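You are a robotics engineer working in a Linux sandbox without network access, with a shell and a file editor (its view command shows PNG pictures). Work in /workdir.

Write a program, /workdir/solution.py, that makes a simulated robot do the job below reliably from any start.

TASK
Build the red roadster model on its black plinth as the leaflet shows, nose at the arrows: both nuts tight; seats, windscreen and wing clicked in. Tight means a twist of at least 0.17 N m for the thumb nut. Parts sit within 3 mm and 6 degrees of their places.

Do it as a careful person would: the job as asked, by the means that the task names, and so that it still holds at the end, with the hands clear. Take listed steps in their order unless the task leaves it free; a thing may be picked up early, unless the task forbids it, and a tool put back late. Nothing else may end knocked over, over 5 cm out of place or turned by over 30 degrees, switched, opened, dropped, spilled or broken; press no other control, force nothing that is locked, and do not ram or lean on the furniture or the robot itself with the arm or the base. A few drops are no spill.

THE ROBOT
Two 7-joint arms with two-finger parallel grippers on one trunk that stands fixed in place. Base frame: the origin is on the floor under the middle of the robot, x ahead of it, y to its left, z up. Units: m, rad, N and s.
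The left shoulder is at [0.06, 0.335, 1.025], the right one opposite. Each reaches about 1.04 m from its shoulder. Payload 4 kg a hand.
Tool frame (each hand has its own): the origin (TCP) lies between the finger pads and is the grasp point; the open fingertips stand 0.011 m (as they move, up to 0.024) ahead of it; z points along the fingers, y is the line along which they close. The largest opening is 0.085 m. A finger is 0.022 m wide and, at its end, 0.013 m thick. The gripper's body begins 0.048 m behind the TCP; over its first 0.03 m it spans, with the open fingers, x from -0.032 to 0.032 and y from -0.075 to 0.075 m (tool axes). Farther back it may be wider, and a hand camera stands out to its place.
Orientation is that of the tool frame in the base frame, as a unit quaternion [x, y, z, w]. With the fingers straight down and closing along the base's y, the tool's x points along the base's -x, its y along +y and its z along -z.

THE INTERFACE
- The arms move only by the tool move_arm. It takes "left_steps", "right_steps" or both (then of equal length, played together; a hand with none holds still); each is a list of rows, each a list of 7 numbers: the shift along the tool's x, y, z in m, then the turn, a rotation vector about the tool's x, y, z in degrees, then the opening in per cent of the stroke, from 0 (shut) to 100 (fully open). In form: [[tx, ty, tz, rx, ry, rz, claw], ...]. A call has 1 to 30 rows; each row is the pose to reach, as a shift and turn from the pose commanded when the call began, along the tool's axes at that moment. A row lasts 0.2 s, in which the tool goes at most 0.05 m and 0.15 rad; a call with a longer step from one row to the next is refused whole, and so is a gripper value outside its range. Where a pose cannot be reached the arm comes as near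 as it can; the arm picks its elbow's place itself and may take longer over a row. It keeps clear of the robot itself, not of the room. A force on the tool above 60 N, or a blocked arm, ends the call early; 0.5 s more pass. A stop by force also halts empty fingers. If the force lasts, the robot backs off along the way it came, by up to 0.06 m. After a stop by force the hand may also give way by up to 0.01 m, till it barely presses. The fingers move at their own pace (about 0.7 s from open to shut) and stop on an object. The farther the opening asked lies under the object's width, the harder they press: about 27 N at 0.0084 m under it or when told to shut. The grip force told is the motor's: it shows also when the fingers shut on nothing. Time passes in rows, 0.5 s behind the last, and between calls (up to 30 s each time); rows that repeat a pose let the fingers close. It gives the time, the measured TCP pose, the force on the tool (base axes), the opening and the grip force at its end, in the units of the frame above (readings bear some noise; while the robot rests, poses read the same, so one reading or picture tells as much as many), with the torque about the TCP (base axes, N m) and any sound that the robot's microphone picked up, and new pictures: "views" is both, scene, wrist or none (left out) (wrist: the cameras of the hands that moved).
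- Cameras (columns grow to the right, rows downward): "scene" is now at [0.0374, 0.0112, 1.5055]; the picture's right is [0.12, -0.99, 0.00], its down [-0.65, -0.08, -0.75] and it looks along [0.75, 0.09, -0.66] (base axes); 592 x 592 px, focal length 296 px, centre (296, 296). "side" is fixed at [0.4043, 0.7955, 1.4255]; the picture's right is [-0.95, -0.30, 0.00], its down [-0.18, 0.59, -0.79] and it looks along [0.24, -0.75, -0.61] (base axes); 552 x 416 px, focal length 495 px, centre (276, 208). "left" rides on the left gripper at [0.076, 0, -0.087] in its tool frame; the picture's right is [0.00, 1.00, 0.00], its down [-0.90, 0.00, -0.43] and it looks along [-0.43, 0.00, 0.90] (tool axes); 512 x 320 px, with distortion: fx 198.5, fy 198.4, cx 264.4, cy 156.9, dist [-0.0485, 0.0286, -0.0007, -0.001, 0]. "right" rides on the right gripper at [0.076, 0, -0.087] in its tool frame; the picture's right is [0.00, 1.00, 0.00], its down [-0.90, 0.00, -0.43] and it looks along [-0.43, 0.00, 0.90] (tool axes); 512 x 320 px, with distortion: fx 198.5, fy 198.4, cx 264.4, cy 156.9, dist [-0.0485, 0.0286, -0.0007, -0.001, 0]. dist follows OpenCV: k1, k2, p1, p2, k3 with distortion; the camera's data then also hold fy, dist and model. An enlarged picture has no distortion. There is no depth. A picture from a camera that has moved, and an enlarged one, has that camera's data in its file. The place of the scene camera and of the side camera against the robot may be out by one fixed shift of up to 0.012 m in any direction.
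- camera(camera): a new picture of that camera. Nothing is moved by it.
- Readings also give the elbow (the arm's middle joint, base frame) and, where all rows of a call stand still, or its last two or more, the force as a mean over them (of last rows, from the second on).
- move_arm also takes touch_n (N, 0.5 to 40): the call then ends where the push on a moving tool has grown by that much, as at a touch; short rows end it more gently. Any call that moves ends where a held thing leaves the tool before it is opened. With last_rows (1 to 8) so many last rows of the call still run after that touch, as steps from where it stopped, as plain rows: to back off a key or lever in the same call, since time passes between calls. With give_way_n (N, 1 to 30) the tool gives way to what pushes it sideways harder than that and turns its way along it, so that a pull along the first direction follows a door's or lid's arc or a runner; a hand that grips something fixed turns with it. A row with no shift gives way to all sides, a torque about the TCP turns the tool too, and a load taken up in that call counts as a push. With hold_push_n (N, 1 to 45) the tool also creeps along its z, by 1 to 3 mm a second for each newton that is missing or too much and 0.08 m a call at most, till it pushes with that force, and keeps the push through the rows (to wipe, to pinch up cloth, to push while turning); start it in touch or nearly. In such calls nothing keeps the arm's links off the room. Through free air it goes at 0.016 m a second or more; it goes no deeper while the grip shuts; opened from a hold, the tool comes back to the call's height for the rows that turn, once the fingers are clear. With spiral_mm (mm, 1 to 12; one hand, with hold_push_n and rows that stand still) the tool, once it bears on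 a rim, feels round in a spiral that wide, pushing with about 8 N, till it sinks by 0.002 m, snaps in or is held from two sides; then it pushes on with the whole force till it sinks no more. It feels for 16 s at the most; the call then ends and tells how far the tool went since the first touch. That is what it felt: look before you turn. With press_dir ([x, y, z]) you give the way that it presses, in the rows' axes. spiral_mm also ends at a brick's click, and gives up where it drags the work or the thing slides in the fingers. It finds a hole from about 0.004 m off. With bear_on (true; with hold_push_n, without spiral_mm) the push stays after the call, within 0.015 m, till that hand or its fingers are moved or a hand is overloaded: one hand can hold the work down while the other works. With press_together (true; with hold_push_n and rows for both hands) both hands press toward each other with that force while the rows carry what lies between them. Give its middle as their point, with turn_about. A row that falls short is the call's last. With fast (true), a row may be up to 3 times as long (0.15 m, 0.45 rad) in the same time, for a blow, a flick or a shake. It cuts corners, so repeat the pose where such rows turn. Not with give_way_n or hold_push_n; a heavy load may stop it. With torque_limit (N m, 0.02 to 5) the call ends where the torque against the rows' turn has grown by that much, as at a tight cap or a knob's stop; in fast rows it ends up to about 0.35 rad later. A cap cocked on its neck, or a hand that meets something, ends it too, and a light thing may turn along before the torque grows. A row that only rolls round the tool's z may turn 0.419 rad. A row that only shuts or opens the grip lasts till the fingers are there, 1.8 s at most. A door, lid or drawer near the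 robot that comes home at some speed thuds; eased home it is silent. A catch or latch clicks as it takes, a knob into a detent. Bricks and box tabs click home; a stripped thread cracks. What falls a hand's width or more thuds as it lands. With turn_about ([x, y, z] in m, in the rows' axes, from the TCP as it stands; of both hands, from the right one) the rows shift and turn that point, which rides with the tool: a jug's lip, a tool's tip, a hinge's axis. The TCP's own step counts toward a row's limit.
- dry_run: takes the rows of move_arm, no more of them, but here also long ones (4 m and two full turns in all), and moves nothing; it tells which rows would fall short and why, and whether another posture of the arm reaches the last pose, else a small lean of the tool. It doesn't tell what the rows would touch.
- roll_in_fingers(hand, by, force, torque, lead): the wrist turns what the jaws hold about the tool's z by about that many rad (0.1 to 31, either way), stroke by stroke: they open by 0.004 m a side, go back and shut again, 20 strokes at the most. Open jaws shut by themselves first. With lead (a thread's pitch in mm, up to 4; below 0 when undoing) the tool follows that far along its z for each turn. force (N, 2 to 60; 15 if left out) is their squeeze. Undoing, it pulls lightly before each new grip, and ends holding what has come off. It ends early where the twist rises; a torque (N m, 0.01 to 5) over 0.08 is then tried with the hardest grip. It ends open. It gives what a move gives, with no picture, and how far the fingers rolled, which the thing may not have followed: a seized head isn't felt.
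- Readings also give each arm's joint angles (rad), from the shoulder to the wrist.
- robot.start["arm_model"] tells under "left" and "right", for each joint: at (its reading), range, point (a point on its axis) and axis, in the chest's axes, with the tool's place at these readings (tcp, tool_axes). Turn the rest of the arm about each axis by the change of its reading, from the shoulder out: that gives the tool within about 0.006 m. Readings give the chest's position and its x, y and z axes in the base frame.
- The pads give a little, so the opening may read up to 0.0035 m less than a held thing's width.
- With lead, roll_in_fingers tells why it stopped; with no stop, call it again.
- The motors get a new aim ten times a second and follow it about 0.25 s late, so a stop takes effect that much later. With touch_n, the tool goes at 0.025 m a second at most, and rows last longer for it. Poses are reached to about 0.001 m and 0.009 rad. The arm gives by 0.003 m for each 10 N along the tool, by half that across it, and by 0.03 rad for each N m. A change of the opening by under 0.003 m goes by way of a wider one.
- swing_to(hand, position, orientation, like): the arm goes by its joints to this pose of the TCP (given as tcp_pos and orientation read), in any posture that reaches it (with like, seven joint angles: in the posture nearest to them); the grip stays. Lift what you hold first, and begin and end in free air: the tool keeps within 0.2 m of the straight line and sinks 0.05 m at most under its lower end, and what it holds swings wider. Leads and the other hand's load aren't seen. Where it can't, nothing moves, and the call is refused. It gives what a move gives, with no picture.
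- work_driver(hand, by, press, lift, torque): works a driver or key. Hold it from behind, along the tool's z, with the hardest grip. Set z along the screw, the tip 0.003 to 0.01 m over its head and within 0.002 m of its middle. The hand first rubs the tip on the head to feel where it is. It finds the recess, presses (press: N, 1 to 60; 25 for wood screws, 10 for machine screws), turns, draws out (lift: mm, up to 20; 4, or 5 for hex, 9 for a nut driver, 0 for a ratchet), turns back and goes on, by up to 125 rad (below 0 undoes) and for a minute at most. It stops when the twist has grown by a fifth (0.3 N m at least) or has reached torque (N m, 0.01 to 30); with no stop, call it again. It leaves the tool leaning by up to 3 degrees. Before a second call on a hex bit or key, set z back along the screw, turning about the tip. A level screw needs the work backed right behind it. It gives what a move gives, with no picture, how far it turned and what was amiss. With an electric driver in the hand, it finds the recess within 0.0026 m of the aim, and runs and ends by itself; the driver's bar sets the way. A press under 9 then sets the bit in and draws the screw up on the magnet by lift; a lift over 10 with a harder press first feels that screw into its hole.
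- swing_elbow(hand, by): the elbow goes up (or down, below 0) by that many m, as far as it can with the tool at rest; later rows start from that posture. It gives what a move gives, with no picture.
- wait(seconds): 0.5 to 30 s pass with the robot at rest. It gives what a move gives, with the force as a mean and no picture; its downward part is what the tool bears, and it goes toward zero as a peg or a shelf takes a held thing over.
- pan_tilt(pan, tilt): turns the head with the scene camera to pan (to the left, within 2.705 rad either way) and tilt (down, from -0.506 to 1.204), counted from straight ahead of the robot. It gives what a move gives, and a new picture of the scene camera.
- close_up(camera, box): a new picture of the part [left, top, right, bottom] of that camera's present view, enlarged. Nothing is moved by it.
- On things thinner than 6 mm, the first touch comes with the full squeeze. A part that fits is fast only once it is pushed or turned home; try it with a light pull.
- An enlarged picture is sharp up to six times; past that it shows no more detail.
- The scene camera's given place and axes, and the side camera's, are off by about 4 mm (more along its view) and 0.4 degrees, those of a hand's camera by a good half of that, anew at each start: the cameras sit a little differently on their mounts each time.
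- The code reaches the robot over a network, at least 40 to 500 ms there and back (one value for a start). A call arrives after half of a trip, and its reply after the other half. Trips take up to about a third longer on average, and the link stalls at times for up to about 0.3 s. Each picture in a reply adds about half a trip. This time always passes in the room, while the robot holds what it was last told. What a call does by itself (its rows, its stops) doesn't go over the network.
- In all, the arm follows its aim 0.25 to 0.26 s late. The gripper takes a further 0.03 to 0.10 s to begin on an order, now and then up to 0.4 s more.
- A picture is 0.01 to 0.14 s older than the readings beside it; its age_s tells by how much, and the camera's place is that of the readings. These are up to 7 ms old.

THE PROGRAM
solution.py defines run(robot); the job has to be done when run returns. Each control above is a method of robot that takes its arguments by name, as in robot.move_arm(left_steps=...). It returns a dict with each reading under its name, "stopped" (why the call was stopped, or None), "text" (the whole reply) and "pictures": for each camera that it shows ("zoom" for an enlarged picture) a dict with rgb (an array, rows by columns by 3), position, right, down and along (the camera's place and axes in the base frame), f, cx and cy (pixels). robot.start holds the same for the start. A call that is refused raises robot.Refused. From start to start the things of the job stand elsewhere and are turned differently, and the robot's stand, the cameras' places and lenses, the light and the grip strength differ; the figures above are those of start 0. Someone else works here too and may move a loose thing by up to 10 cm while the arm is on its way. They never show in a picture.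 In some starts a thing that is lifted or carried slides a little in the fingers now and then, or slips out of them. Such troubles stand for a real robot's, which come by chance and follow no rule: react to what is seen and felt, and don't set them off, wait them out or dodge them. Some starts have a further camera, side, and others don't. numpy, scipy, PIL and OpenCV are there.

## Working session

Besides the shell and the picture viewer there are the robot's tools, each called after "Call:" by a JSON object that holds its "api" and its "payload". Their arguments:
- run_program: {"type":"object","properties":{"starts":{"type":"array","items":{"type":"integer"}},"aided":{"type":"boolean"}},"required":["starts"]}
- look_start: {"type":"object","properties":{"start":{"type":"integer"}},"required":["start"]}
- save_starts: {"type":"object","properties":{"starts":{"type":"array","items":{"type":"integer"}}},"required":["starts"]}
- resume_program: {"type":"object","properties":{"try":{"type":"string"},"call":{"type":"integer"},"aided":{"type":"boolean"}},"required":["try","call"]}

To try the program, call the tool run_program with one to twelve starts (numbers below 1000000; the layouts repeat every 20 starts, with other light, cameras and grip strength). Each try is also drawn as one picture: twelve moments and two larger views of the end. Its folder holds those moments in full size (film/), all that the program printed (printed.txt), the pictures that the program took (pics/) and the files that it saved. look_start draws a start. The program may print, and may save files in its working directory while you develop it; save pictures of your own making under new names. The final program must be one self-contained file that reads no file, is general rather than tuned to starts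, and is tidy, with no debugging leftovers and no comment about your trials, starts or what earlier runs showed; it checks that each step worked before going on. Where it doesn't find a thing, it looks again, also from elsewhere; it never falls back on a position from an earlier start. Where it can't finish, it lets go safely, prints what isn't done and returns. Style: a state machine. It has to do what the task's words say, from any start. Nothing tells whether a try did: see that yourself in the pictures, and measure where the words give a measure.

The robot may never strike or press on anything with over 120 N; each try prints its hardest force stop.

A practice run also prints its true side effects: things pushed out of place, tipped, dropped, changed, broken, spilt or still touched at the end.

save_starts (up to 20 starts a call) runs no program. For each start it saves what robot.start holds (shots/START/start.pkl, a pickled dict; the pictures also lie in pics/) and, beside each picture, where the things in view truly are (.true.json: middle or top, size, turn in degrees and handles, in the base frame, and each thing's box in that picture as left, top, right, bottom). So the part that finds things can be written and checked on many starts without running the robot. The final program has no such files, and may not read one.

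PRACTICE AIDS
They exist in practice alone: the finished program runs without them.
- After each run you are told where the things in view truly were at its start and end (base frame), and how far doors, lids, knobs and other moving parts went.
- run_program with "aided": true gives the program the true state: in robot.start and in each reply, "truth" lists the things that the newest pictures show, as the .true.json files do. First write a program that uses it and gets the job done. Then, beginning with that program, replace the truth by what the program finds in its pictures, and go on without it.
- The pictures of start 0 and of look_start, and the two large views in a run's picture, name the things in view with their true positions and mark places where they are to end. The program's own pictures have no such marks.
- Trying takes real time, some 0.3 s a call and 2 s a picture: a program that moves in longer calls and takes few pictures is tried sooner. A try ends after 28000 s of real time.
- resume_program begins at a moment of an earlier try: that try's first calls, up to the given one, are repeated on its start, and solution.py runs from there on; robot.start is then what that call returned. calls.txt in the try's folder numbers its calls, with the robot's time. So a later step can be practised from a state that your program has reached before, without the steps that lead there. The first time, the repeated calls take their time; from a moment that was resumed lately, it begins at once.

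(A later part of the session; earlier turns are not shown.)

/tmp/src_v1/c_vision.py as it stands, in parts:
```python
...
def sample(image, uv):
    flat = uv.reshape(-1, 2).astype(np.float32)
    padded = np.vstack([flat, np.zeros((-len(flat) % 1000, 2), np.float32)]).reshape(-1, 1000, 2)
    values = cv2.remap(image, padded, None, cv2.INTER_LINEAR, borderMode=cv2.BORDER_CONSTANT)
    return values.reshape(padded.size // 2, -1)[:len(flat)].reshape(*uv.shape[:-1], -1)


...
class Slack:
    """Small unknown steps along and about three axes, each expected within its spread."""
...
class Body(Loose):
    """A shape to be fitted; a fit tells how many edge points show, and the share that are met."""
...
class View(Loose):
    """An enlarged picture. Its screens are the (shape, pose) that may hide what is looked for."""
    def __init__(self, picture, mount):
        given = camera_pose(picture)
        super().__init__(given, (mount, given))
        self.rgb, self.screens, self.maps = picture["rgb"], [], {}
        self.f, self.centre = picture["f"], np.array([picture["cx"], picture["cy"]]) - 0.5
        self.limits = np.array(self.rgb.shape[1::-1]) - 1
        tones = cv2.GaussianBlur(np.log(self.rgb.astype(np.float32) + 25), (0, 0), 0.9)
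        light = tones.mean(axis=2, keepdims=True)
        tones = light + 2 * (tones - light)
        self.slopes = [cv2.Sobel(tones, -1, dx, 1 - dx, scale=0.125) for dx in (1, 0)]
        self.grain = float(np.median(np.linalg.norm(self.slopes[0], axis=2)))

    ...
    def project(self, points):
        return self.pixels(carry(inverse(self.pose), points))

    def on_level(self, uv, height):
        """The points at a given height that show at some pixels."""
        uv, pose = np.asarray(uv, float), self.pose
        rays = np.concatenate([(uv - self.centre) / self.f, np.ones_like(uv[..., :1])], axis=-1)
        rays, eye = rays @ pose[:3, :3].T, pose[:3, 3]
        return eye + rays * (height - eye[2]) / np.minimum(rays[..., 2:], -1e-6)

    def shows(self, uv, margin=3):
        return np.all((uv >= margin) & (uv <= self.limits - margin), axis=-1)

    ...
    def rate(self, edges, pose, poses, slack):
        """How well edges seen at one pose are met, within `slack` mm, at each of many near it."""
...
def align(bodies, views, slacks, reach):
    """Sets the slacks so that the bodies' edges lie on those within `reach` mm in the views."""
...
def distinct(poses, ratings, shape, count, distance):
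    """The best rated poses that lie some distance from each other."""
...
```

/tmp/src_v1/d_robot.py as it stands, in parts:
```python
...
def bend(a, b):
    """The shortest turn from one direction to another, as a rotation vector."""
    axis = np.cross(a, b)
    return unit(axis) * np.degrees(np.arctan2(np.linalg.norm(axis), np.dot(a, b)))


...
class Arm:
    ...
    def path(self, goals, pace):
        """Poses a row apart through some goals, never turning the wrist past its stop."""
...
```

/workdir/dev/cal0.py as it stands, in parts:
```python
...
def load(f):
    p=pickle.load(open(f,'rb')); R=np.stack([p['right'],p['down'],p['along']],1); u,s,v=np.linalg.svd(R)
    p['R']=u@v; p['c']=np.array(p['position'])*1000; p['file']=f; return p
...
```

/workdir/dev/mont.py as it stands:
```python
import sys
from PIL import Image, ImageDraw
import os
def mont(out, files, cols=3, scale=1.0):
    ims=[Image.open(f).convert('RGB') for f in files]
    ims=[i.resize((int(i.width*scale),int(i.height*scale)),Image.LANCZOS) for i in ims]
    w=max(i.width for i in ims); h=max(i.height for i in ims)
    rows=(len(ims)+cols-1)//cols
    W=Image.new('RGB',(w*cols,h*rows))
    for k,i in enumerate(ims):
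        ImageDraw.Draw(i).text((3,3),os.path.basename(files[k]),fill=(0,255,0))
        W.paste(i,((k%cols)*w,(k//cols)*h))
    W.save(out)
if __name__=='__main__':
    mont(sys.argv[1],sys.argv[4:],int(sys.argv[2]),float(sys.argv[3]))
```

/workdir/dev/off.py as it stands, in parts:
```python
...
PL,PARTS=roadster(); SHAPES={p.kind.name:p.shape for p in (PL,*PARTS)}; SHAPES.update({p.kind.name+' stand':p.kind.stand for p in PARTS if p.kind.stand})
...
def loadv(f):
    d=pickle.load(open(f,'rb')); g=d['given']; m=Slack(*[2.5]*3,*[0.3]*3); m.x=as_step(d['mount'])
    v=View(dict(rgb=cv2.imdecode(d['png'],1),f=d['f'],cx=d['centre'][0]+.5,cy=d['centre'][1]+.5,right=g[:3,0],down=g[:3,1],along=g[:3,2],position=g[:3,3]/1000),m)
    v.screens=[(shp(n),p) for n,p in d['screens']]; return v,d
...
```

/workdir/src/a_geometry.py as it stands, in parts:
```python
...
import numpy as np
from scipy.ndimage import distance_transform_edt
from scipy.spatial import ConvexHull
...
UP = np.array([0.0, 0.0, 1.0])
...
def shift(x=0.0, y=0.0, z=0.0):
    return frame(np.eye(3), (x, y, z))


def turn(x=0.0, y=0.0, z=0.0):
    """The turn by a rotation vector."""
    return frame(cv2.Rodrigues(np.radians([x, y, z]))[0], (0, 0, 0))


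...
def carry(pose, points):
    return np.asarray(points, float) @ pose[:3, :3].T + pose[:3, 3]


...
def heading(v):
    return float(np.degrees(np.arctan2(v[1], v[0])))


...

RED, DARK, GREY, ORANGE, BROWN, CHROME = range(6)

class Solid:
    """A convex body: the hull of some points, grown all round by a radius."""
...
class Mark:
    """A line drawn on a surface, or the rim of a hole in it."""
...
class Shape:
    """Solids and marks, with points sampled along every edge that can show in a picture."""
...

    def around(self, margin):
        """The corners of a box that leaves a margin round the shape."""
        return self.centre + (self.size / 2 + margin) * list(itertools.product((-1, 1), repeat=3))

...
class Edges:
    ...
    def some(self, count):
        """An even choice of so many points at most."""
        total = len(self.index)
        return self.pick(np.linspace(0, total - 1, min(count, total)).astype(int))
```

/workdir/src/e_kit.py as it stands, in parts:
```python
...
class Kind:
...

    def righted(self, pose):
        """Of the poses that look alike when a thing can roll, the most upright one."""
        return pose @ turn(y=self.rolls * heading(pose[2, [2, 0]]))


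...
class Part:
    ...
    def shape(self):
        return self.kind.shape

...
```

```bash
cd /workdir; cat dev/exp3.py; cat dev/log.py; cat dev/tail.py; cat dev/off.py
```

```text
class Job:
    def __init__(self, robot): self.work = Workplace(robot)

def gap(part): return as_step(inverse(part.target) @ part.pose)

def do_part(w, p, g=None, drop=None):
    DEV['tag'] = p.name; print('==', p.name, '#%d' % DEV['calls'], '%.0fs real' % (time.time() - DEV['t0']))
    g = g or w.direct_grasp(p); arm = g.arm; other = w.other(arm); w.park(other); p.put(p.pose @ g.likeness)
    entry = g.entry; g.pick = p.pose @ entry; g.width = g.grip.width
    print('   grasp', arm.name, 'cost %.2f' % g.cost, 'lean', attitude(g.pick)[0], attitude(p.target @ inverse(g.hold)), 'tip', carry(inverse(g.hold), (0, 0, fingertip(g.width))))
    arm.aim = 85; views = []
    if p.kind.stand:
        point = carry(p.pose, p.shape.centre)
        poses = [arm.vantage(point, yaw, 35, 230, yaw) for yaw in attitude(g.pick)[1] + np.array([65, -65, 115, -115])]
        w.travel(arm, min(filter(arm.reaches, poses), key=arm.strain)); views.append(w.look(arm.camera, p, 10))
    w.travel(arm, g.pick @ shift(z=-STAND_OFF)); views.append(w.look(arm.camera, p, 10))
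    b = w.measure_lying(p, views, 6)
    if b.score < 0.5: print('LOST'); return False
    p.put(b.pose); pick = p.pose @ entry
    arm.aim = g.opening; arm.move(pick @ shift(z=-30), rest=2)
    arm.move(pick, pace=5, touch_n=6); print('   miss', as_step(inverse(pick) @ arm.pose))
    arm.set_fingers(0); print('   width', g.width, arm.opening, 'F', arm.force)
    p.put(arm.pose @ g.hold, arm)
    arm.move(shift(*25 * p.pose[:3, 2]) @ arm.order, pace=4, touch_n=20)
    if drop is not None:
        way = p.target[:3, 3] - p.pose[:3, 3]; way[2] = 0
        arm.move(shift(z=70) @ arm.order, pace=25); poses = arm.path([shift(*unit(way) * (drop + 50)) @ arm.order], 25)
        k = max(1, int(drop / 25)); start = arm.order; rows = []
        for i, q in enumerate(poses):
            six = as_step(inverse(start) @ q); rows.append([*map(float, six[:3] / 1000), *map(float, six[3:]), 0 if i < k - 1 else min(100, (g.width + 8) / 0.85)])
        r = w.link.call('move_arm', **{arm.name + '_steps': rows}); arm.recount(); arm.aim = 85; arm.move(shift(z=30) @ arm.order); p.base = p.offset = None; return True
    hover = p.berth or (0, 0, p.depth)
    w.travel(arm, p.target @ shift(*hover) @ shift(z=12) @ inverse(p.offset))
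    print('   carried', arm.opening, 'F', arm.force)
    v = w.second_vantage(other, p, arm.camera.pose[:3, 3], w.things()); other.aim = 85
    print('   witness', v[:3, 3], attitude(v), heading((v @ other.camera.eye)[:3, 3] - p.pose[:3, 3])); w.travel(other, v); print('   witness miss', as_step(inverse(v) @ other.pose))
    def measure():
        views = [w.look(a.camera, p, 20, 2.6 if p.shape.size.max() < 200 else 2.0, [p.target]) for a in (arm, other)]
        b = w.measure_held(p, views); w.measure_car(p, views, b); p.put(b.pose, arm)
    measure()
    at = lambda x, y, z: p.target @ shift(x, y, z) @ inverse(p.offset)
    DEV['all'] = True
    if p.berth: arm.move(at(*p.berth), at(*p.berth[:2], p.depth + 3), pace=4, touch_n=5)
    arm.move(at(0, 0, p.depth + 2.5), pace=4); print('   before', gap(p))
    over = 12 if p.name in ('wing', 'roll hoop') else 2.5
    for attempt in range(8):
        before = gap(p)[2]
        arm.move(at(0, 0, -over), pace=1.0 if p.depth < 20 else 1.5, touch_n=5); print('   gap', gap(p))
        if gap(p)[2] < 0.7 - over + 2.5 or before - gap(p)[2] < 0.5: break
    down = lambda: [float(x) for x in -arm.pose[2, :3]]
    if gap(p)[2] > p.depth - 1.5 and p.fastening != 'screw':
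        measure(); arm.play([arm.order] * 2, hold_push_n=12, spiral_mm=3, press_dir=down()); print('   gap', gap(p))
    if p.fastening == 'screw':
        measure()
        for k in range(6):
            r = w.link.call('roll_in_fingers', hand=arm.name, by=6.3 if k < 2 else 25, force=15, torque=0.21, lead=1.0); arm.recount(); print('   gap', gap(p))
            if k < 2: 
                views = [w.look(a.camera, p, 20, 2.6, [p.target]) for a in (arm, other)]
                fit_around(p.shape, views, p.target @ shift(z=gap(p)[2]), (1, 1, 3, 1, 1, 0), p.target, (1, 1, 6, 0, 0, 0))
            if r['stopped'] or 'tight' in r['text'] or 'rose' in r['text']: break
        arm.aim = arm.opening
    else:
        for force in ((8, 13, 18) if p.fastening else (8,)):
            r = arm.play([arm.order] * 8, hold_push_n=force, press_dir=down()); print('   gap', gap(p))
            if r.get('heard'): break
        arm.move(shift(*0.15 * arm.force) @ arm.pose if False else arm.pose); print('   gap', gap(p))
    p.put(p.pose if p.name in ('wing', 'roll hoop') else p.target, p.host)
    arm.set_fingers(g.width + 6); DEV['all'] = False
    arm.move(arm.order @ shift(z=-30), pace=5, touch_n=8); arm.aim = 85 if w.room(arm.order @ shift(z=-25), 85, w.things()) > 2 else arm.aim; arm.move(arm.order @ shift(z=-25), rest=2)
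    views = [w.look(a.camera, p, 20, 2.6 if p.shape.size.max() < 200 else 2.0) for a in (arm, other)]
    b = fit_around(p.shape, views, p.pose, (2, 2, 3, 2, 2, 2), p.pose @ shift(*p.shape.centre), (2, 2, 8, 0, 0, 0)); w.measure_car(p, views, b); p.put(b.pose, p.host)
    return abs(gap(p)[2]) < 3 or p.name in ('wing', 'roll hoop') or p.fastening == 'screw'


def headview(w, name):
    for a in w.arms: w.park(a)
    r = w.link.call('camera', camera='scene'); pickle.dump(r['pictures']['scene'], open(name + '_wide.pkl', 'wb'))
    v = w.head.camera.look(box(440, 940, -520, 560, 748, 800, 0).points, 1.5); dump_view(v, name); overlay(v, [], name)
    t = r.get('truth'); return t['things'] if isinstance(t, dict) else t
def run(robot):
    mode = MODES[round(robot.start['head pan, tilt'][0], 3)]
    start = slim(robot.start); w = Job(robot).work; register(w); known_layout(w)
    truth0 = headview(w, 'head0')
    f = w.calibrate_hands(); print('calibrated', f.score, as_step(f.pose), [a.camera.mount.x for a in w.arms])
    P = w.parts
    if mode in (2, 3):
        for k in (0, 3, 8, 13, 14, 15):
            checkpoint(w, start, P[k].name)
            if not do_part(w, P[k]): print('FAILED', P[k].name); break
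        headview(w, 'head1'); return
    plan = {4: (1, 3, 5, 7, 9, 13, 15), 5: (2, 4, 6, 8, 11, 14, 10), 6: (3, 4, 5, 12, 13, 14, 15), 7: (0, 6, 7, 9, 15, 13, 3)}[mode]
    grasps = {}
    for k, p in enumerate(P):
        if k in plan: grasps[k] = w.direct_grasp(p)
        p.put(p.target, p.host)
    targets = {k: P[k].target for k in plan}
    known_layout(w); rng = np.random.default_rng(mode)
    for k in plan:
        p = P[k]; host, seat = p.host, p.seat; p.host, p.seat = w.plinth, inverse(w.plinth.pose) @ targets[k]
        do_part(w, p, grasps[k], float(rng.uniform(10, 90)))
    truth = headview(w, 'head1'); pickle.dump(truth, open('truth.pkl', 'wb'))
    import json; print(json.dumps(truth)[:600])
    old = {(round(t['centre'][0], 2), round(t['centre'][1], 2)) for t in truth0}
    n = 0
    for t in truth:
        c = 1000 * np.array(t['centre'])
        if min(np.hypot(c[0] / 1000 - x, c[1] / 1000 - y) for x, y in old) < 0.012 or c[2] < 700: continue
        arm = w.arms[int(c[1] < 0)]; w.park(w.other(arm)); base = heading(c - arm.shoulder)
        for j, (twist, tilts) in enumerate(((0, range(5, -60, -5)), (arm.side * 90, range(38, -60, -5)))):
            yaw = base + twist; pose = next(filter(arm.reaches, (arm.vantage(c, yaw, tilt, 250, yaw) for tilt in tilts)), None)
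            if pose is None: continue
            w.travel(arm, pose); v = arm.camera.look(box(-90, 90, -90, 90, -10, 40, 0).points + c, 2.4); v.screens = w.things() + arm.hand()[:1]
            dump_view(v, 'drop%d_%d' % (n, j), truth=t); overlay(v, [], 'drop%d_%d' % (n, j))
        n += 1
MODES = {0.026: 2, 0.166: 3, 0.185: 4, 0.11: 5, 0.042: 6, 0.215: 7}
# ---- development only: logging
import pickle, time, sys, os
np.set_printoptions(precision=2, suppress=True, linewidth=200)
DEV = dict(n=0, calls=0, tag='', t0=time.time())
def overlay(view, items, name):
    im = np.ascontiguousarray(np.clip(view.rgb, 0, 255).astype(np.uint8))
    for k, (shape, pose) in enumerate(items):
        e = view.edges(shape, pose)
        if not len(e.index): continue
        for p, r in zip(view.project(carry(pose, e.points)), e.rim):
            cv2.circle(im, tuple(int(round(a * 16)) for a in p), 8, ((0, 255, 0) if r else (0, 200, 255)) if k == 0 else (255, 0, 255), -1, cv2.LINE_AA, 4)
    cv2.imwrite(name + '.jpg', im[..., ::-1])
def shape_name(s):
    for k, v in DEV.get('shapes', {}).items():
        if v is s: return k
    return 'palm' if s is palm_shape() else float(2 * np.abs(s.solids[0].points[:, 1]).min())
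def dump_view(view, name, **extra):
    pickle.dump(dict(png=cv2.imencode('.png', np.clip(view.rgb, 0, 255).astype(np.uint8))[1], given=view.start, mount=step(view.joints[0][0].x),
                     f=view.f, centre=view.centre, screens=[(shape_name(s), p) for s, p in view.screens], **extra), open(name + '.pkl', 'wb'))
_call = Link.call
def _logged(self, control, **k):
    r = _call(self, control, **k); DEV['calls'] += 1
    if control not in ('close_up', 'camera'):
        side = k.get('hand') or ('left' if 'left_steps' in k else 'right')
        odd = [l for l in r['text'].splitlines() if not l.startswith(('left_', 'right_', 'chest', 'head', 'time_s', 'left joints', 'right joints'))]
        odd = [l.replace("the force on the tool changed by as much as was asked; the commanded pose now lies on the row's line, as far along as the tool got", 'TOUCH') for l in odd]
        opts = {a: np.round(b, 2).tolist() if not isinstance(b, str) else b for a, b in k.items() if not a.endswith('_steps') and a != 'hand'}
        extra = {a: b for a, b in r.items() if not a.startswith(('left_', 'right_', 'chest', 'head', 'time_s', 'text', 'stopped', 'pictures'))}
        if r['stopped'] or odd or opts or DEV.get('all'):
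            print('    #%d %.0fs %s %s %s' % (DEV['calls'], r.get('time_s', 0), control, side[0], opts), 1000 * np.array(r[side + '_tcp_pos']), 'F', r[side + '_contact_force'],
                  'M', r[side + '_moment'], 'open', r[side + '_opening'], r[side + '_finger_force'], odd, extra or '')
    return r
Link.call = _logged
def note(views, body, prior, pivot, others=(), **extra):
    DEV['n'] += 1; name = 'f%03d_%s' % (DEV['n'], DEV['tag'].replace(' ', '_'))
    for k, v in enumerate(views):
        overlay(v, [(body.shape, body.pose), *others], name + '_%d' % k)
        if not getattr(v, 'dumped', None): dump_view(v, name + '_%d' % k, pose=body.pose, prior=prior, pivot=pivot, shape=shape_name(body.shape), **extra); v.dumped = name
    print('  %s #%d score %.2f n %d moved' % (name, DEV['calls'], body.score, body.count), as_step(inverse(pivot) @ body.pose @ inverse(prior) @ pivot), [v.rgb.shape[:2] for v in views])
_around = fit_around
def fit_around(shape, views, pose, spread, pivot, leeway):
    f = _around(shape, views, pose, spread, pivot, leeway); note(views, f, pose, pivot, spread=spread, leeway=leeway); return f
_car = Workplace.measure_car
def _measure_car(self, part, views, body):
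    before, prior = self.plinth.pose, body.pose; bodies = _car(self, part, views, body)
    note(views, body, prior, prior, [(b.shape, b.pose) for b in bodies.values()])
    print('    car moved', as_step(inverse(before) @ self.plinth.pose), 'views', [v.joints[-1][0].x[:3] for v in views], 'host %.2f/%d' % (bodies[part.host].score, bodies[part.host].count),
          'part vs target', as_step(inverse(part.target) @ body.pose))
    return bodies
Workplace.measure_car = _measure_car
def register(w):
    DEV['shapes'] = {p.kind.name: p.shape for p in (w.plinth, *w.parts)}
    DEV['shapes'].update({p.kind.name + ' stand': p.kind.stand for p in w.parts if p.kind.stand})
def at(x, y, z): return shift(x, y, z) @ turn(z=90)
KNOWN = {'floor pan': (743.4, 39.7), 'front wheel set': (606.5, 393.3), 'rear wheel set': (766.5, 393.3), 'dashboard': (732.9, -172.65),
         'centre console': (629, -210.7), 'left seat': (559, -185.4), 'right seat': (559, -253.4), 'bonnet': (563.5, 292.66),
         'rear deck': (656.65, 288.8), 'front nut': (618, -320.8), 'rear nut': (556, -320.8), 'left flank': (882.55, 208.5),
         'right flank': (792.1, -127.5), 'windscreen': (732.9, -238.7), 'wing': (733, -315.65), 'roll hoop': (746.3, 289.5)}
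def known_layout(w):
    w.plinth.put(at(597.47, 39.34, 759.55))
    for p in w.parts:
        spot = at(*KNOWN[p.name], 748); p.put(spot @ p.kind.rest)
        if p.kind.stand: w.stands[p.kind] = spot
def checkpoint(w, start, name):
    everything = {id(x): x.name for x in (*w.arms, w.plinth, *w.parts)}
    pickle.dump(dict(start=start, calls=DEV['calls'], parts={p.name: (everything.get(id(p.base)), p.offset) for p in (w.plinth, *w.parts)}, head=(w.head.pose, w.head.camera.mount.x),
                     arms=[(a.order, a.trust, a.aim, a.camera.mount.x) for a in w.arms], stands={k.name: p for k, p in w.stands.items()}), open('cp_%s.pkl' % name.replace(' ', '_'), 'wb'))
def slim(start):
    s = dict(start); s['pictures'] = {k: {**p, 'rgb': np.zeros(p['rgb'].shape[:2] + (0,), np.uint8)} for k, p in start['pictures'].items()}; return s
def restore(robot, path, make):
    d = pickle.load(open(path, 'rb'))
    class Fake: start = d['start']
    job = make(Fake); w = job.work; w.link.robot = robot; w.link.readings.update(robot.start); DEV['calls'] = d['calls']
    everything = {x.name: x for x in (*w.arms, w.plinth, *w.parts)}
    for p in (w.plinth, *w.parts): p.base, p.offset = everything.get(d['parts'][p.name][0]), d['parts'][p.name][1]
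    for a, (a.order, a.trust, a.aim, a.camera.mount.x) in zip(w.arms, d['arms']): pass
    w.head.pose, w.head.camera.mount.x = d['head']
    w.stands = {p.kind: d['stands'][p.kind.name] for p in w.parts if p.kind.name in d['stands']}
    return job, d['start']
_run = run
def run(robot):
    import contextlib, traceback
    with open('log.txt', 'w', buffering=1) as f, contextlib.redirect_stdout(f):
        try: _run(robot)
        except Exception: traceback.print_exc(file=f)
    print(''.join(open('log.txt').readlines()[-2:])[-300:])
"""offline helpers: the program's namespace, and views dumped by log.py"""
import sys,pickle,glob,numpy as np,cv2
sys.path.insert(0,'/workdir/dev'); import build
exec(compile(build.source(),'sol','exec'),globals())
np.set_printoptions(precision=2,suppress=True,linewidth=200)
PL,PARTS=roadster(); SHAPES={p.kind.name:p.shape for p in (PL,*PARTS)}; SHAPES.update({p.kind.name+' stand':p.kind.stand for p in PARTS if p.kind.stand})
KINDS={p.kind.name:p.kind for p in (PL,*PARTS)}
def shp(n): return SHAPES[n] if n in SHAPES else palm_shape() if n=='palm' else fingers_shape(round(n))
def loadv(f):
    d=pickle.load(open(f,'rb')); g=d['given']; m=Slack(*[2.5]*3,*[0.3]*3); m.x=as_step(d['mount'])
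    v=View(dict(rgb=cv2.imdecode(d['png'],1),f=d['f'],cx=d['centre'][0]+.5,cy=d['centre'][1]+.5,right=g[:3,0],down=g[:3,1],along=g[:3,2],position=g[:3,3]/1000),m)
    v.screens=[(shp(n),p) for n,p in d['screens']]; return v,d
def overlay(view, items, name):
    im = np.ascontiguousarray(np.clip(view.rgb, 0, 255).astype(np.uint8))
    for k, (shape, pose) in enumerate(items):
        e = view.edges(shape, pose)
        if not len(e.index): continue
        for p, r in zip(view.project(carry(pose, e.points)), e.rim):
            cv2.circle(im, tuple(int(round(a * 16)) for a in p), 8, ((0, 255, 0) if r else (0, 200, 255)) if k == 0 else (255, 0, 255), -1, cv2.LINE_AA, 4)
    cv2.imwrite(name, im[..., ::-1])
```

```bash
cd /workdir; ls runs/014_start4 | head -80; ls; ls shots 2>/dev/null | head -30
```

```text
calls.txt
drop0_0.jpg
drop0_0.pkl
drop0_1.jpg
drop0_1.pkl
drop1_0.jpg
drop1_0.pkl
drop1_1.jpg
drop1_1.pkl
drop2_0.jpg
drop2_0.pkl
drop2_1.jpg
drop2_1.pkl
drop3_0.jpg
drop3_0.pkl
drop3_1.jpg
drop3_1.pkl
drop4_0.jpg
drop4_0.pkl
drop4_1.jpg
drop4_1.pkl
drop5_0.jpg
drop5_0.pkl
drop5_1.jpg
drop5_1.pkl
f001__0.jpg
f001__0.pkl
f002_front_wheel_set_0.jpg
f002_front_wheel_set_0.pkl
f003_dashboard_0.jpg
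f003_dashboard_0.pkl
f004_left_seat_0.jpg
f004_left_seat_0.pkl
f005_bonnet_0.jpg
f005_bonnet_0.pkl
f006_front_nut_0.jpg
f006_front_nut_0.pkl
f007_windscreen_0.jpg
f007_windscreen_0.pkl
f007_windscreen_1.jpg
f007_windscreen_1.pkl
f008_roll_hoop_0.jpg
f008_roll_hoop_0.pkl
f008_roll_hoop_1.jpg
f008_roll_hoop_1.pkl
film
film.png
head0.jpg
head0.pkl
head0_wide.pkl
head1.jpg
head1.pkl
head1_wide.pkl
log.txt
pics
printed.txt
solution.py
truth.pkl
dev
pics
runs
shots
solution.py
src
start0
0
1
10
11
12
13
14
15
16
17
18
19
2
3
4
5
6
7
8
9
```

View /workdir/runs/014_start4/head0.jpg

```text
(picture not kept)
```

View /workdir/start0/pics/000_scene.png

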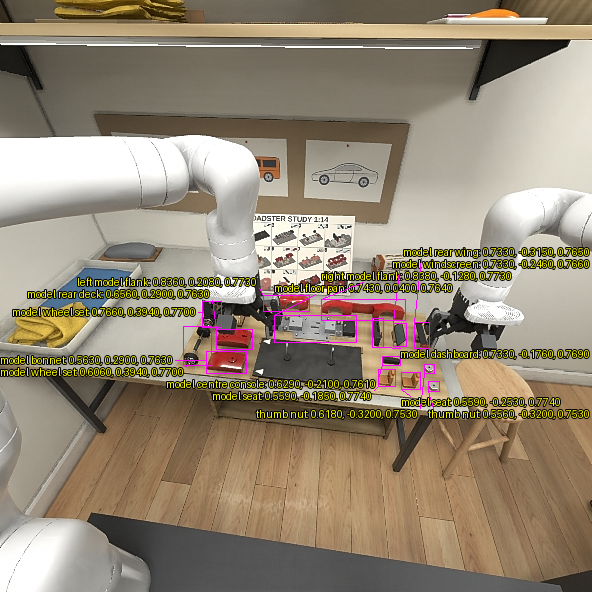

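```bash
cd /workdir; cat > /tmp/col.py <<'E'
import sys; sys.path.insert(0,'/workdir/dev')
from off import *
def at(x,y,z): return shift(x,y,z)@turn(z=90)
import re
src=open('/workdir/dev/log.py').read(); exec(src[src.index('KNOWN ='):src.index('def known_layout')])
import matplotlib
E
python3 -c "import matplotlib" 2>&1; cat > /tmp/col.py <<'E'
import sys; sys.path.insert(0,'/workdir/dev')
from off import *
def at(x,y,z): return shift(x,y,z)@turn(z=90)
def feat(rgb):
    l=np.log(cv2.GaussianBlur(rgb.astype(np.float32),(0,0),1.0)+6); return np.stack([l.mean(2),l[...,0]-l[...,1],l[...,2]-l[...,1]],-1)
P={'board':[(660,-270,748),(540,-130,748),(800,330,748),(690,200,748),(520,350,748)],'table':[(700,520,740),(480,0,740),(900,-330,740)],
'plinth':[(600,40,760),(560,-80,760)],'pan':[(720,40,752),(735,90,773)],'pandark':[(735,-85,773)],'red':[(563,300,772),(656,270,776)],'redside':[(535,280,758)],
'seat':[(559,-177,758.6),(545,-185,753),(545,-196,775)],'nut':[(611,-321,758.3),(545,-321,753)],'hoopstand':[(716.3,289.5,754),(735,284,760)],'wstand':[(711,-238.7,753)],'glass':[(733,-247,772)],'wing':[(733,-315,778)]}
for s in range(2,8):
    v,d=loadv(f'/workdir/runs/014_start{s}/head0.pkl')
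    m=v.joints[0][0]; b=Body(PL.shape,at(597.47,39.34,759.55))
    for r in (12,6,2): align([b],[v],[m],r)
    F=feat(v.rgb); val={k:sample(F,v.project(np.array(p,float))) for k,p in P.items()}; B=np.median(val['board'],0)
    print(s,'score %.2f'%b.score,m.x,'board',B)
    if s in(2,5,7):
        print('   ',' | '.join(k+' '+' '.join('%.2f,%.2f,%.2f'%tuple(x) for x in val[k]-B) for k in P))
E
python3 /tmp/col.py; python3 dev/mont.py /tmp/m.jpg 5 0.6 $(for i in 0 1 3 5 8 9 11 12 13 14 15 16 17 18 19; do ls shots/$i/pics/*scene.png; done)
```

```text
Traceback (most recent call last):
  File "<string>", line 1, in <module>
    import matplotlib
ModuleNotFoundError: No module named 'matplotlib'
2 score 0.87 [ 3.45  4.68 -7.17 -0.03  0.17  0.04] board [ 4.91  0.13 -0.28]
    board 0.00,0.00,-0.00 -0.13,-0.01,0.02 -0.09,0.02,-0.04 0.03,0.00,0.00 0.11,-0.00,0.03 | table 0.07,-0.12,0.23 -0.45,0.02,-0.04 0.10,-0.12,0.24 | plinth -0.83,-0.12,0.26 -0.78,-0.12,0.27 | pan 0.08,-0.14,0.29 0.09,-0.14,0.29 | pandark -0.96,-0.13,0.27 | red -0.76,1.24,0.21 -0.74,1.26,0.21 | redside -1.01,0.71,0.01 | seat -0.34,0.26,-0.24 -0.91,0.29,-0.32 -0.68,0.30,-0.32 | nut -0.02,-0.12,0.24 -0.51,-0.00,0.00 | hoopstand -1.02,0.24,-0.08 -0.23,0.11,-0.07 | wstand -1.06,-0.13,0.29 | glass -0.77,-0.25,0.25 | wing -0.99,-0.15,0.29
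3 score 0.88 [ 4.66  0.11  9.82  0.17 -0.31 -0.34] board [ 5.06  0.1  -0.27]
4 score 0.86 [-2.23  3.43  6.3  -0.31  0.11  0.21] board [ 4.98  0.15 -0.31]
5 score 0.86 [-2.7   4.7   8.11  0.19  0.19  0.33] board [ 5.04  0.1  -0.26]
    board 0.00,0.01,0.00 -0.19,-0.01,0.02 -0.08,0.02,-0.05 0.03,-0.00,-0.01 0.13,0.00,0.03 | table 0.09,-0.12,0.22 -0.44,0.03,-0.02 0.10,-0.11,0.24 | plinth -0.80,-0.12,0.24 -0.76,-0.11,0.26 | pan 0.09,-0.14,0.28 0.11,-0.14,0.28 | pandark -0.94,-0.13,0.27 | red -0.76,1.27,0.21 -0.74,1.27,0.21 | redside -0.91,0.65,0.01 | seat -0.32,0.27,-0.24 -0.93,0.29,-0.27 -0.67,0.30,-0.30 | nut 0.02,-0.12,0.23 -0.48,0.00,0.02 | hoopstand -0.99,0.21,-0.09 -0.18,0.11,-0.08 | wstand -0.99,-0.15,0.28 | glass -0.75,-0.26,0.25 | wing -0.97,-0.13,0.30
6 score 0.86 [ 7.88  3.23 -0.14 -0.15  0.7   0.07] board [ 4.76  0.18 -0.35]
7 score 0.87 [ 1.48  4.68  2.63 -0.07  0.42 -0.2 ] board [ 4.92  0.17 -0.31]
    board 0.00,0.01,0.00 -0.12,-0.00,0.04 -0.07,0.03,-0.02 0.02,0.00,-0.01 0.11,-0.01,0.03 | table 0.07,-0.13,0.22 -0.45,0.03,-0.03 0.11,-0.12,0.24 | plinth -0.84,-0.12,0.26 -0.79,-0.12,0.27 | pan 0.08,-0.15,0.30 0.11,-0.14,0.29 | pandark -0.96,-0.11,0.30 | red -0.78,1.29,0.21 -0.73,1.26,0.23 | redside -1.01,0.71,0.02 | seat -0.35,0.28,-0.23 -0.94,0.30,-0.30 -0.68,0.29,-0.31 | nut 0.01,-0.12,0.24 -0.52,0.00,0.01 | hoopstand -0.99,0.21,-0.08 -0.20,0.11,-0.05 | wstand -1.01,-0.12,0.29 | glass -0.76,-0.27,0.24 | wing -0.97,-0.14,0.30
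```

View /tmp/m.jpg

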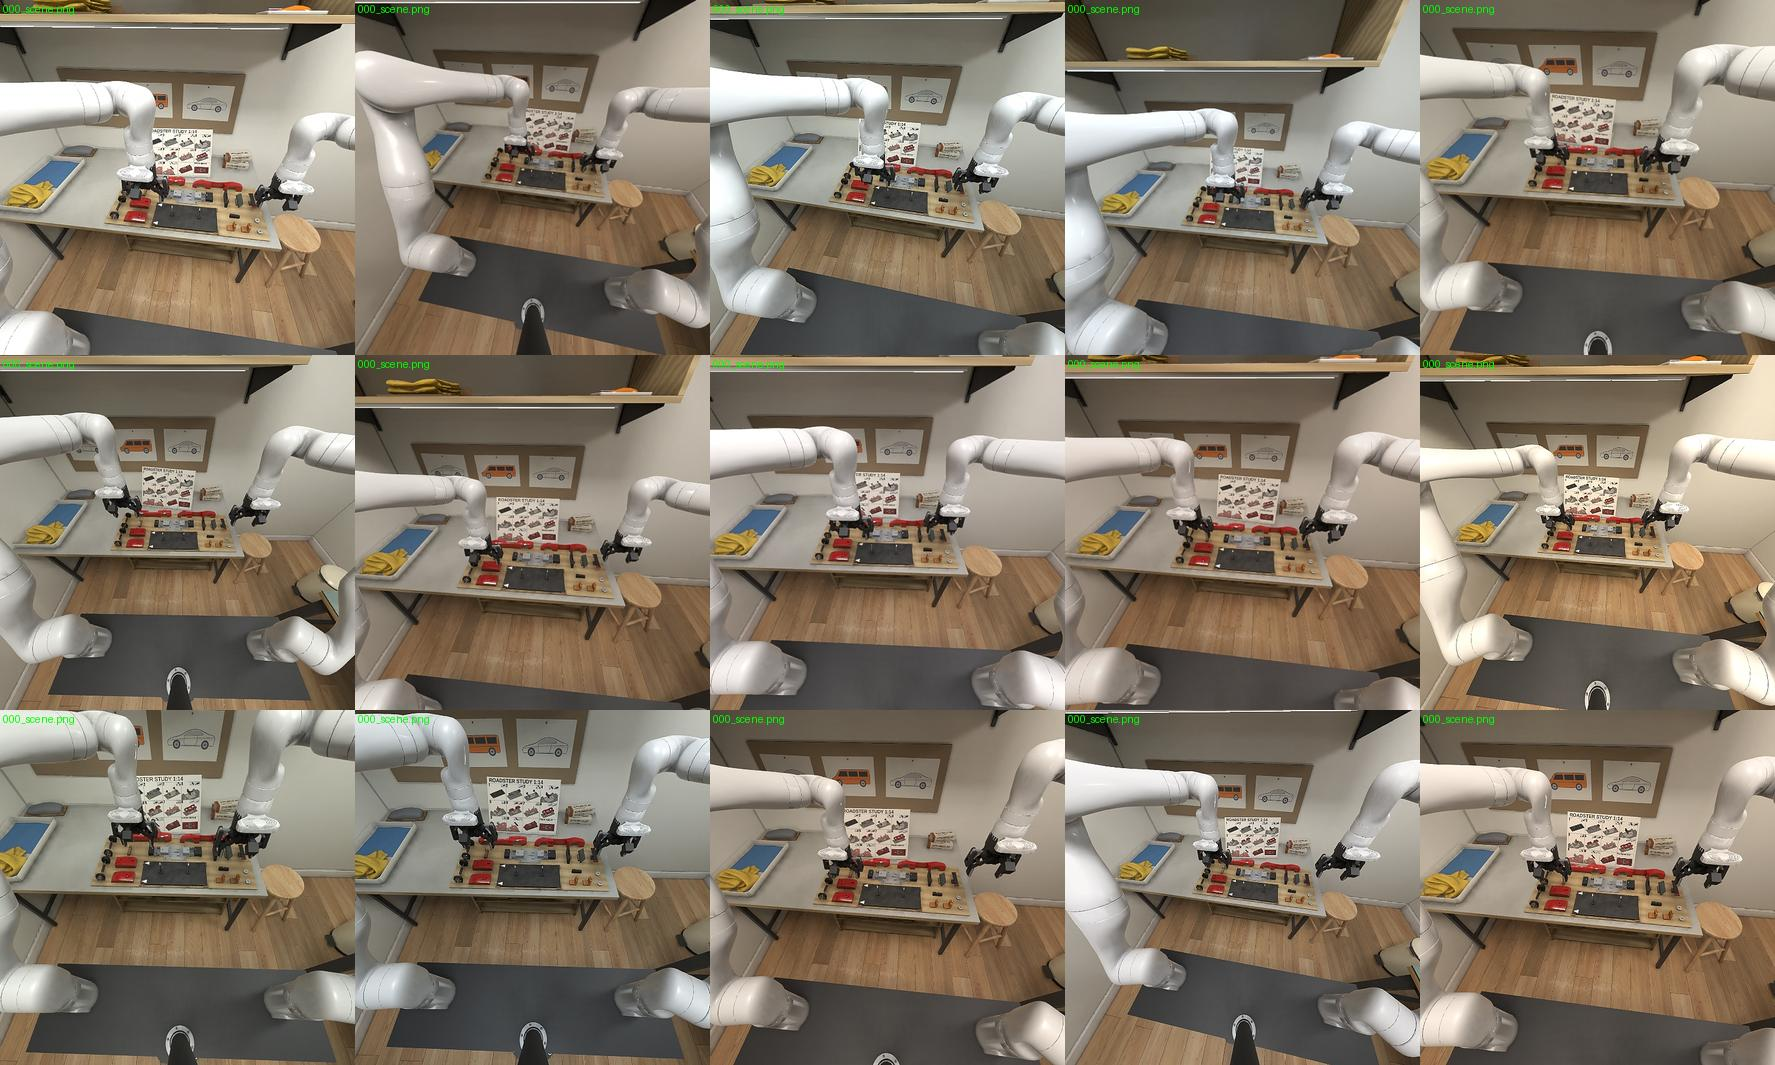

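```bash
cd /workdir; git init -q 2>/dev/null; cp -r src /tmp/src_v2; mv src/f_work.py src/g_work.py; cat > src/f_search.py <<'E'


# ---------------------------------------------------------------------------------------------
# Finding things
# ---------------------------------------------------------------------------------------------

# Each colour, lit and shaded, against the board's wood: logs of lightness, red/green, blue/green.
TINTS = np.array([(WOOD, 0.05, 0, 0), (WOOD, -0.3, 0.02, -0.03), (GREY, 0.05, -0.13, 0.26),
                  (GREY, -0.35, -0.08, 0.2), (DARK, -0.9, -0.13, 0.27), (DARK, -1.2, 0, 0.1),
                  (RED, -0.75, 1.25, 0.2), (RED, -1, 0.7, 0), (RED, -0.3, 0.5, 0.25),
                  (ORANGE, -0.3, 0.28, -0.24), (ORANGE, -0.9, 0.3, -0.3),
                  (BROWN, -0.2, 0.11, -0.07), (BROWN, -0.9, 0.18, -0.08)])
PITCH = 3.0


def colours(view, bare):
    """The colour of each pixel, judged against points where the board is mostly bare."""
    logs = np.log(cv2.GaussianBlur(view.rgb.astype(np.float32), (0, 0), 1.0) + 6)
    tints = logs @ np.float32([[0.1, 1, 0], [0.1, -1, -1], [0.1, 0, 1]])
    uv = view.project(bare)
    if view.shows(uv).any():
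        tints -= np.median(sample(tints, uv[view.shows(uv)]), axis=0)
    misses = [((tints - np.float32((0.3, 1, 1) * tint)) ** 2).sum(axis=2) for tint in TINTS[:, 1:]]
    return TINTS[:, 0].astype(np.uint8)[np.argmin(misses, axis=0)]


def grown(mask, pixels):
    disc = cv2.getStructuringElement(cv2.MORPH_ELLIPSE, (2 * int(abs(pixels) + 0.5) + 1,) * 2)
    return (cv2.dilate if pixels > 0 else cv2.erode)(mask.astype(np.uint8), disc) > 0


def blots(mask):
    """The outlines of the patches of a mask, largest first."""
    found = cv2.findContours(mask.astype(np.uint8), cv2.RETR_EXTERNAL, cv2.CHAIN_APPROX_SIMPLE)[0]
    return [contour[:, 0] for contour in sorted(found, key=cv2.contourArea, reverse=True)]


def dark_slabs(view, length, width):
    """The poses of all level dark rectangles in a view, if they have a given size."""
    light, eye = view.rgb.mean(axis=2), view.pose[:3, 3]
    for share in (0.5, 0.4, 0.62, 0.3, 0.75):
        thin = 0.012 * view.f
        for blot in blots(grown(grown(light < share * np.median(light), -thin), thin))[:8]:
            rim = view.on_level(blot, eye[2] - 1000)[:, :2].astype(np.float32)
            middle, sides, angle = cv2.minAreaRect(rim)
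            scale = length / max(*sides, 1)
            if (0.4 < scale < 1.3 and 0.9 < scale * min(sides) / width < 1.2
                    and cv2.contourArea(rim) > 0.8 * np.prod(sides)):
                top = eye + scale * np.r_[middle - eye[:2], -1000]
                yield shift(*top) @ turn(z=angle + 90 * (sides[1] > sides[0]))


def unexplained(view, shape, scale):
    """Where a view has the colours of a shape, and no known thing accounts for them."""
    own = {solid.colour for solid in shape.solids}
    own = own - {CHROME} if len(own) > 1 else own
    mask = view.colours != WOOD if own == {CHROME} else np.isin(view.colours, list(own))
    for thing, pose in view.screens:
        solids = [solid for solid in thing.solids if {solid.colour, CHROME} & own or solid.colour == CHROME]
        for solid in solids:
            rim = cv2.convexHull(view.project(carry(pose, solid.points)).clip(-9999, 9999).astype(np.int32))
            cv2.fillConvexPoly(mask.view(np.uint8), rim, 0)
            cv2.polylines(mask.view(np.uint8), [rim], True, 0, int(2 * (solid.radius + 3) * scale + 1))
    return mask


def attitudes(shape, downs, turns=1):
    """The turns that bring one of a shape's directions down, with any heading."""
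    count = int(np.ceil(np.pi * shape.size.max() / (1.3 * PITCH) / turns))
    tilts = [turn(*bend(down + (1e-4, 0, 0), -UP)) for down in np.array(downs, float)]
    return [turn(z=360 * k / count / turns) @ tilt for tilt in tilts for k in range(count)]


def stable_sides(shape):
    """The directions that point down when a shape lies freely on a level."""
    planes = ConvexHull(shape.hull).equations
    normals, heights = planes[:, :3], -planes @ np.r_[shape.core.mean(axis=0), 1]
    lowest = np.where(normals @ normals.T > 0.85, heights, np.inf).argmin(axis=1)
    return normals[lowest == np.arange(len(normals))]


def all_sides(count=300):
    z = np.linspace(-1, 1, count)
    around = np.arange(count) * np.pi * (3 - np.sqrt(5))
    return np.c_[np.sqrt(1 - z * z) * np.cos(around), np.sqrt(1 - z * z) * np.sin(around), z]


def scan(shape, views, turns, low, high, count):
    """The likeliest poses of a shape whose middle and underside lie between two corners.

    Space is carved by the shape's colours in all views. The poses whose core keeps to what is
    left are then rated by their edges.
    """
    rim = np.linalg.norm(shape.size) * np.array([0.5, 0.5, 0]) + 3 * PITCH
    axes = [np.arange(a, b, PITCH) for a, b in zip(low - rim, high + rim + (0, 0, 2 * rim[0]))]
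    axes[2] = axes[2][:45]
    space = np.stack(np.meshgrid(*axes, indexing="ij", copy=False), axis=-1, dtype=np.float32)
    hint = np.zeros(space.shape[:3], np.float32)
    for view in views:
        scale = view.f / np.linalg.norm(view.pose[:3, 3] - (low + high) / 2)
        chart = grown(unexplained(view, shape, scale), 2 * scale) + 0.5
        chart = np.minimum(chart * grown(view.colours != WOOD, 2 * scale), 1).astype(np.float32)
        hint += (sample(chart - 0.5, view.project(space))[..., 0] + 0.5) / len(views)
    inside = np.all((space[..., :2] >= low[:2]) & (space[..., :2] <= high[:2]), axis=-1)
    spots = np.flatnonzero(inside & maximum_filter(hint > 0.7, 5))
    space, strides = space.reshape(-1, 3), np.array(hint.strides) // hint.itemsize
    anchor, groups = shape.core[np.linalg.norm(shape.core - shape.centre, axis=1).argmin()], []
    for pose in turns:
        pose = pose @ shift(*-anchor)
        under = carry(pose, shape.hull)[:, 2].min()
        heights = space[spots, 2] + under
        left = spots[(heights >= low[2] - PITCH / 2) & (heights < high[2] + PITCH / 2)]
        total = np.zeros(len(left), np.float32)
        for k, offset in enumerate(np.rint(carry(pose, shape.core) / PITCH).astype(int) @ strides):
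            total = total + hint.take(left + offset, mode="clip")
            keep = total >= 0.8 * k - 0.6
            left, total = left[keep], total[keep]
            if not len(left):
                break
        places = space[left].astype(float)
        places[:, 2] = np.clip(places[:, 2] + under, low[2], high[2]) - under
        patches = (places[:, :2] // 100) @ (1, 100)
        for own in (patches == patch for patch in np.unique(patches)):
            groups.append((total[own] / len(shape.core), pose, places[own]))
    found, ratings = [], []
    for shares, pose, places in sorted(groups, key=lambda group: -group[0].max())[:900]:
        poses = np.tile(pose, (len(places), 1, 1))
        poses[:, :3, 3] += places
        middle, rating = poses[shares.argmax()], np.zeros(len(poses))
        for view in views:
            edges = view.edges(shape, middle).some(80)
            if len(edges.index) >= 10:
                rating += view.rate(edges, middle, poses, PITCH) / (edges.weight.sum() + 5)
        best = np.argsort(-rating * shares)[:10]
        found.append(poses[best])
        ratings.append((rating * shares)[best])
    return distinct(np.vstack(found), np.concatenate(ratings), shape, count, 8) if found else []
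E
python3 - <<'E'
import re
p='/workdir/src/a_geometry.py'; s=open(p).read()
s=s.replace("import distance_transform_edt","import distance_transform_edt, maximum_filter")
s=s.replace("RED, DARK, GREY, ORANGE, BROWN, CHROME = range(6)","RED, DARK, GREY, ORANGE, BROWN, CHROME, WOOD = range(7)")
s=s.replace('''    def around(self, margin):''','''    @functools.cached_property
    def core(self):
        """Points inside the shape, each as far as can be from those before it."""
        inner = []
        for solid in self.solids:
            corners, middle = solid.points[::len(solid.points) // 16 + 1], solid.points.mean(axis=0)
            inner += [0.4 * (a + b) + 0.2 * middle for a in corners for b in corners]
        inner, chosen = np.array(inner), []
        distances = np.linalg.norm(inner - self.centre, axis=1)
        for _ in range(40):
            chosen.append(inner[distances.argmax()])
            distances = np.minimum(distances, np.linalg.norm(inner - chosen[-1], axis=1))
        return np.array(chosen)

    def around(self, margin):''')
open(p,'w').write(s)
p='/workdir/src/c_vision.py'; s=open(p).read()
s=s.replace('''self.rgb, self.screens, self.maps = picture["rgb"], [], {}''','''self.rgb, self.screens, self.maps, self.colours = picture["rgb"], [], {}, None''')
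open(p,'w').write(s)
p='/workdir/src/e_kit.py'; s=open(p).read()
s=s.replace('''    def righted(self, pose):''','''    @functools.cached_property
    def laid_out(self):
        """The shape that stands on the spot where it is laid out."""
        stand = self.stand or Mark([])
        solids = [Solid(carry(self.rest, each.points), each.colour, each.radius) for each in self.shape.solids]
        marks = [Mark(carry(self.rest, each.points), each.normal) for each in self.shape.marks]
        return Shape(solids + (self.stand.solids if self.stand else []), marks)

    def righted(self, pose):''').replace("        stand = self.stand or Mark([])\n","")
open(p,'w').write(s)
E
cat > /tmp/t1.py <<'E'
import sys,time; sys.path.insert(0,'/workdir/dev')
from off import *
def at(x,y,z): return shift(x,y,z)@turn(z=90)
true=at(597.47,39.34,759.55)
def rep(v):
    return [np.round(np.r_[p[:3,3]-true[:3,3],heading(p[:3,0])]).astype(int).tolist() for p in dark_slabs(v,*PL.shape.size[:2])]
for s in range(2,8):
    v=View(pickle.load(open(f'/workdir/runs/014_start{s}/head0_wide.pkl','rb')),Slack(*[1]*6)); print(s,rep(v))
    v,d=loadv(f'/workdir/runs/014_start{s}/head0.pkl'); print('  ',rep(v))
for s in range(20):
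    v=View(pickle.load(open(f'/workdir/shots/{s}/start.pkl','rb'))['pictures']['scene'],Slack(*[1]*6)); print(s,rep(v))
E
python3 /tmp/t1.py
```

```text
2 [[7, 5, -5, 90], [4, 6, -2, 90]]
   [[7, 6, 0, 90], [3, 5, 4, 90]]
3 [[-9, -1, 3, 90]]
   [[-10, -1, 6, 90], [-15, -3, 12, 90]]
4 [[-2, 0, 11, 90]]
   [[2, 0, 11, 90], [-1, -1, 15, 90]]
5 [[-7, -3, 3, 91]]
   [[-7, -2, 9, 91], [-12, -4, 15, 91]]
6 [[2, 19, 1, 90], [-1, 20, 5, 90]]
   [[2, 19, 6, 90], [-1, 18, 9, 90]]
7 [[-3, 9, 4, 90]]
   [[0, 9, 7, 90], [-1, 8, 8, 90]]
0 [[-7, -1, 2, 91], [-14, -2, 4, 90]]
1 [[-3, 3, 6, 90], [-1, 3, 5, 90]]
2 [[7, 7, -5, 90], [4, 6, -2, 90]]
3 [[-10, -1, 5, 90], [-13, -1, 5, 90]]
4 [[5, 2, 2, 91], [-2, 0, 11, 90]]
5 [[-10, -2, 7, 90]]
6 [[1, 20, 2, 90], [-2, 19, 5, 90]]
7 [[-2, 8, 7, 91], [-3, 9, 4, 90]]
8 [[3, -1, 1, 90]]
9 [[-6, -4, 5, 90], [-8, -4, 6, 90]]
10 [[2, -9, 1, 90], [-6, -10, 12, 90]]
11 [[-11, 3, 1, 90]]
12 [[5, 6, 6, 91], [6, 6, 4, 90]]
13 [[-11, 9, 2, 90], [-15, 9, 7, 90]]
14 [[-11, -2, 7, 91], [-17, -2, 12, 91]]
15 [[-5, -7, 8, 90], [-6, -7, 8, 90]]
16 [[-4, -2, -2, 90], [-7, -2, -2, 90]]
17 [[6, 4, 2, 90], [2, 4, 2, 90]]
18 [[-9, -2, 7, 90]]
19 [[2, -10, 2, 90], [-3, -10, 3, 90]]
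```

```bash
cd /workdir; ls runs; f=$(ls runs/008_start*/printed.txt runs/008_start*/log.txt 2>/dev/null); echo $f; grep -h -A40 "== front nut" runs/008_start1/printed.txt | cut -c1-330 | head -44
```

```text
002_start0
003_start0
004_start0
005_start0
006_start0
007_start1
007_start2
007_start3
008_start0
008_start1
008_start2
008_start3
009_start2
010_start2
011_start2
012_start2
012_start3
013_start2
013_start3
014_start2
014_start3
014_start4
014_start5
014_start6
014_start7
runs/008_start0/log.txt runs/008_start0/printed.txt runs/008_start1/log.txt runs/008_start1/printed.txt runs/008_start2/log.txt runs/008_start2/printed.txt runs/008_start3/log.txt runs/008_start3/printed.txt
```

```bash
cd /workdir; grep -h -B3 -A3 "left the tool" runs/008_start0/printed.txt | cut -c1-400 | head -20; grep -h -A22 "== left seat" runs/008_start1/printed.txt | cut -c1-260; cat runs/*/printed.txt runs/*/log.txt 2>/dev/null | grep -o "\['[^]]*\]" | sed 's/[0-9.-]\+/N/g' | sort | uniq -c | sort -rn | head -20 | cut -c1-330
```

```text
     39 ['stopped in row N (right hand): TOUCH']
     13 ['heard: thud']
     12 ['stopped in row N (left hand): TOUCH']
     12 ['fingers rolled: N', 'strokes: N']
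      6 ['heard: snap', 'stopped in row N (right hand): TOUCH']
      4 ['fingers rolled: N', 'strokes: N', 'stopped: the twist at the wrist rose to the torque asked for']
      3 ['left hand out of reach, approached as far as the arm can: row N (row N: the arm would meet the other arm; short by N m and N rad)']
      2 ['heard: pop']
      1 ['the right tool went since the first touch: [N, N, N]
      1 ['stopped in row N (right hand): the held thing left the tool; the commanded pose is now the measured one']
      1 ['stopped in row N (left hand): the held thing left the tool; the commanded pose is now the measured one']
      1 ['heard: thud, thud']
      1 ['Nlink', 'solutionNpy', 'printedNtxt', 'pics']
```

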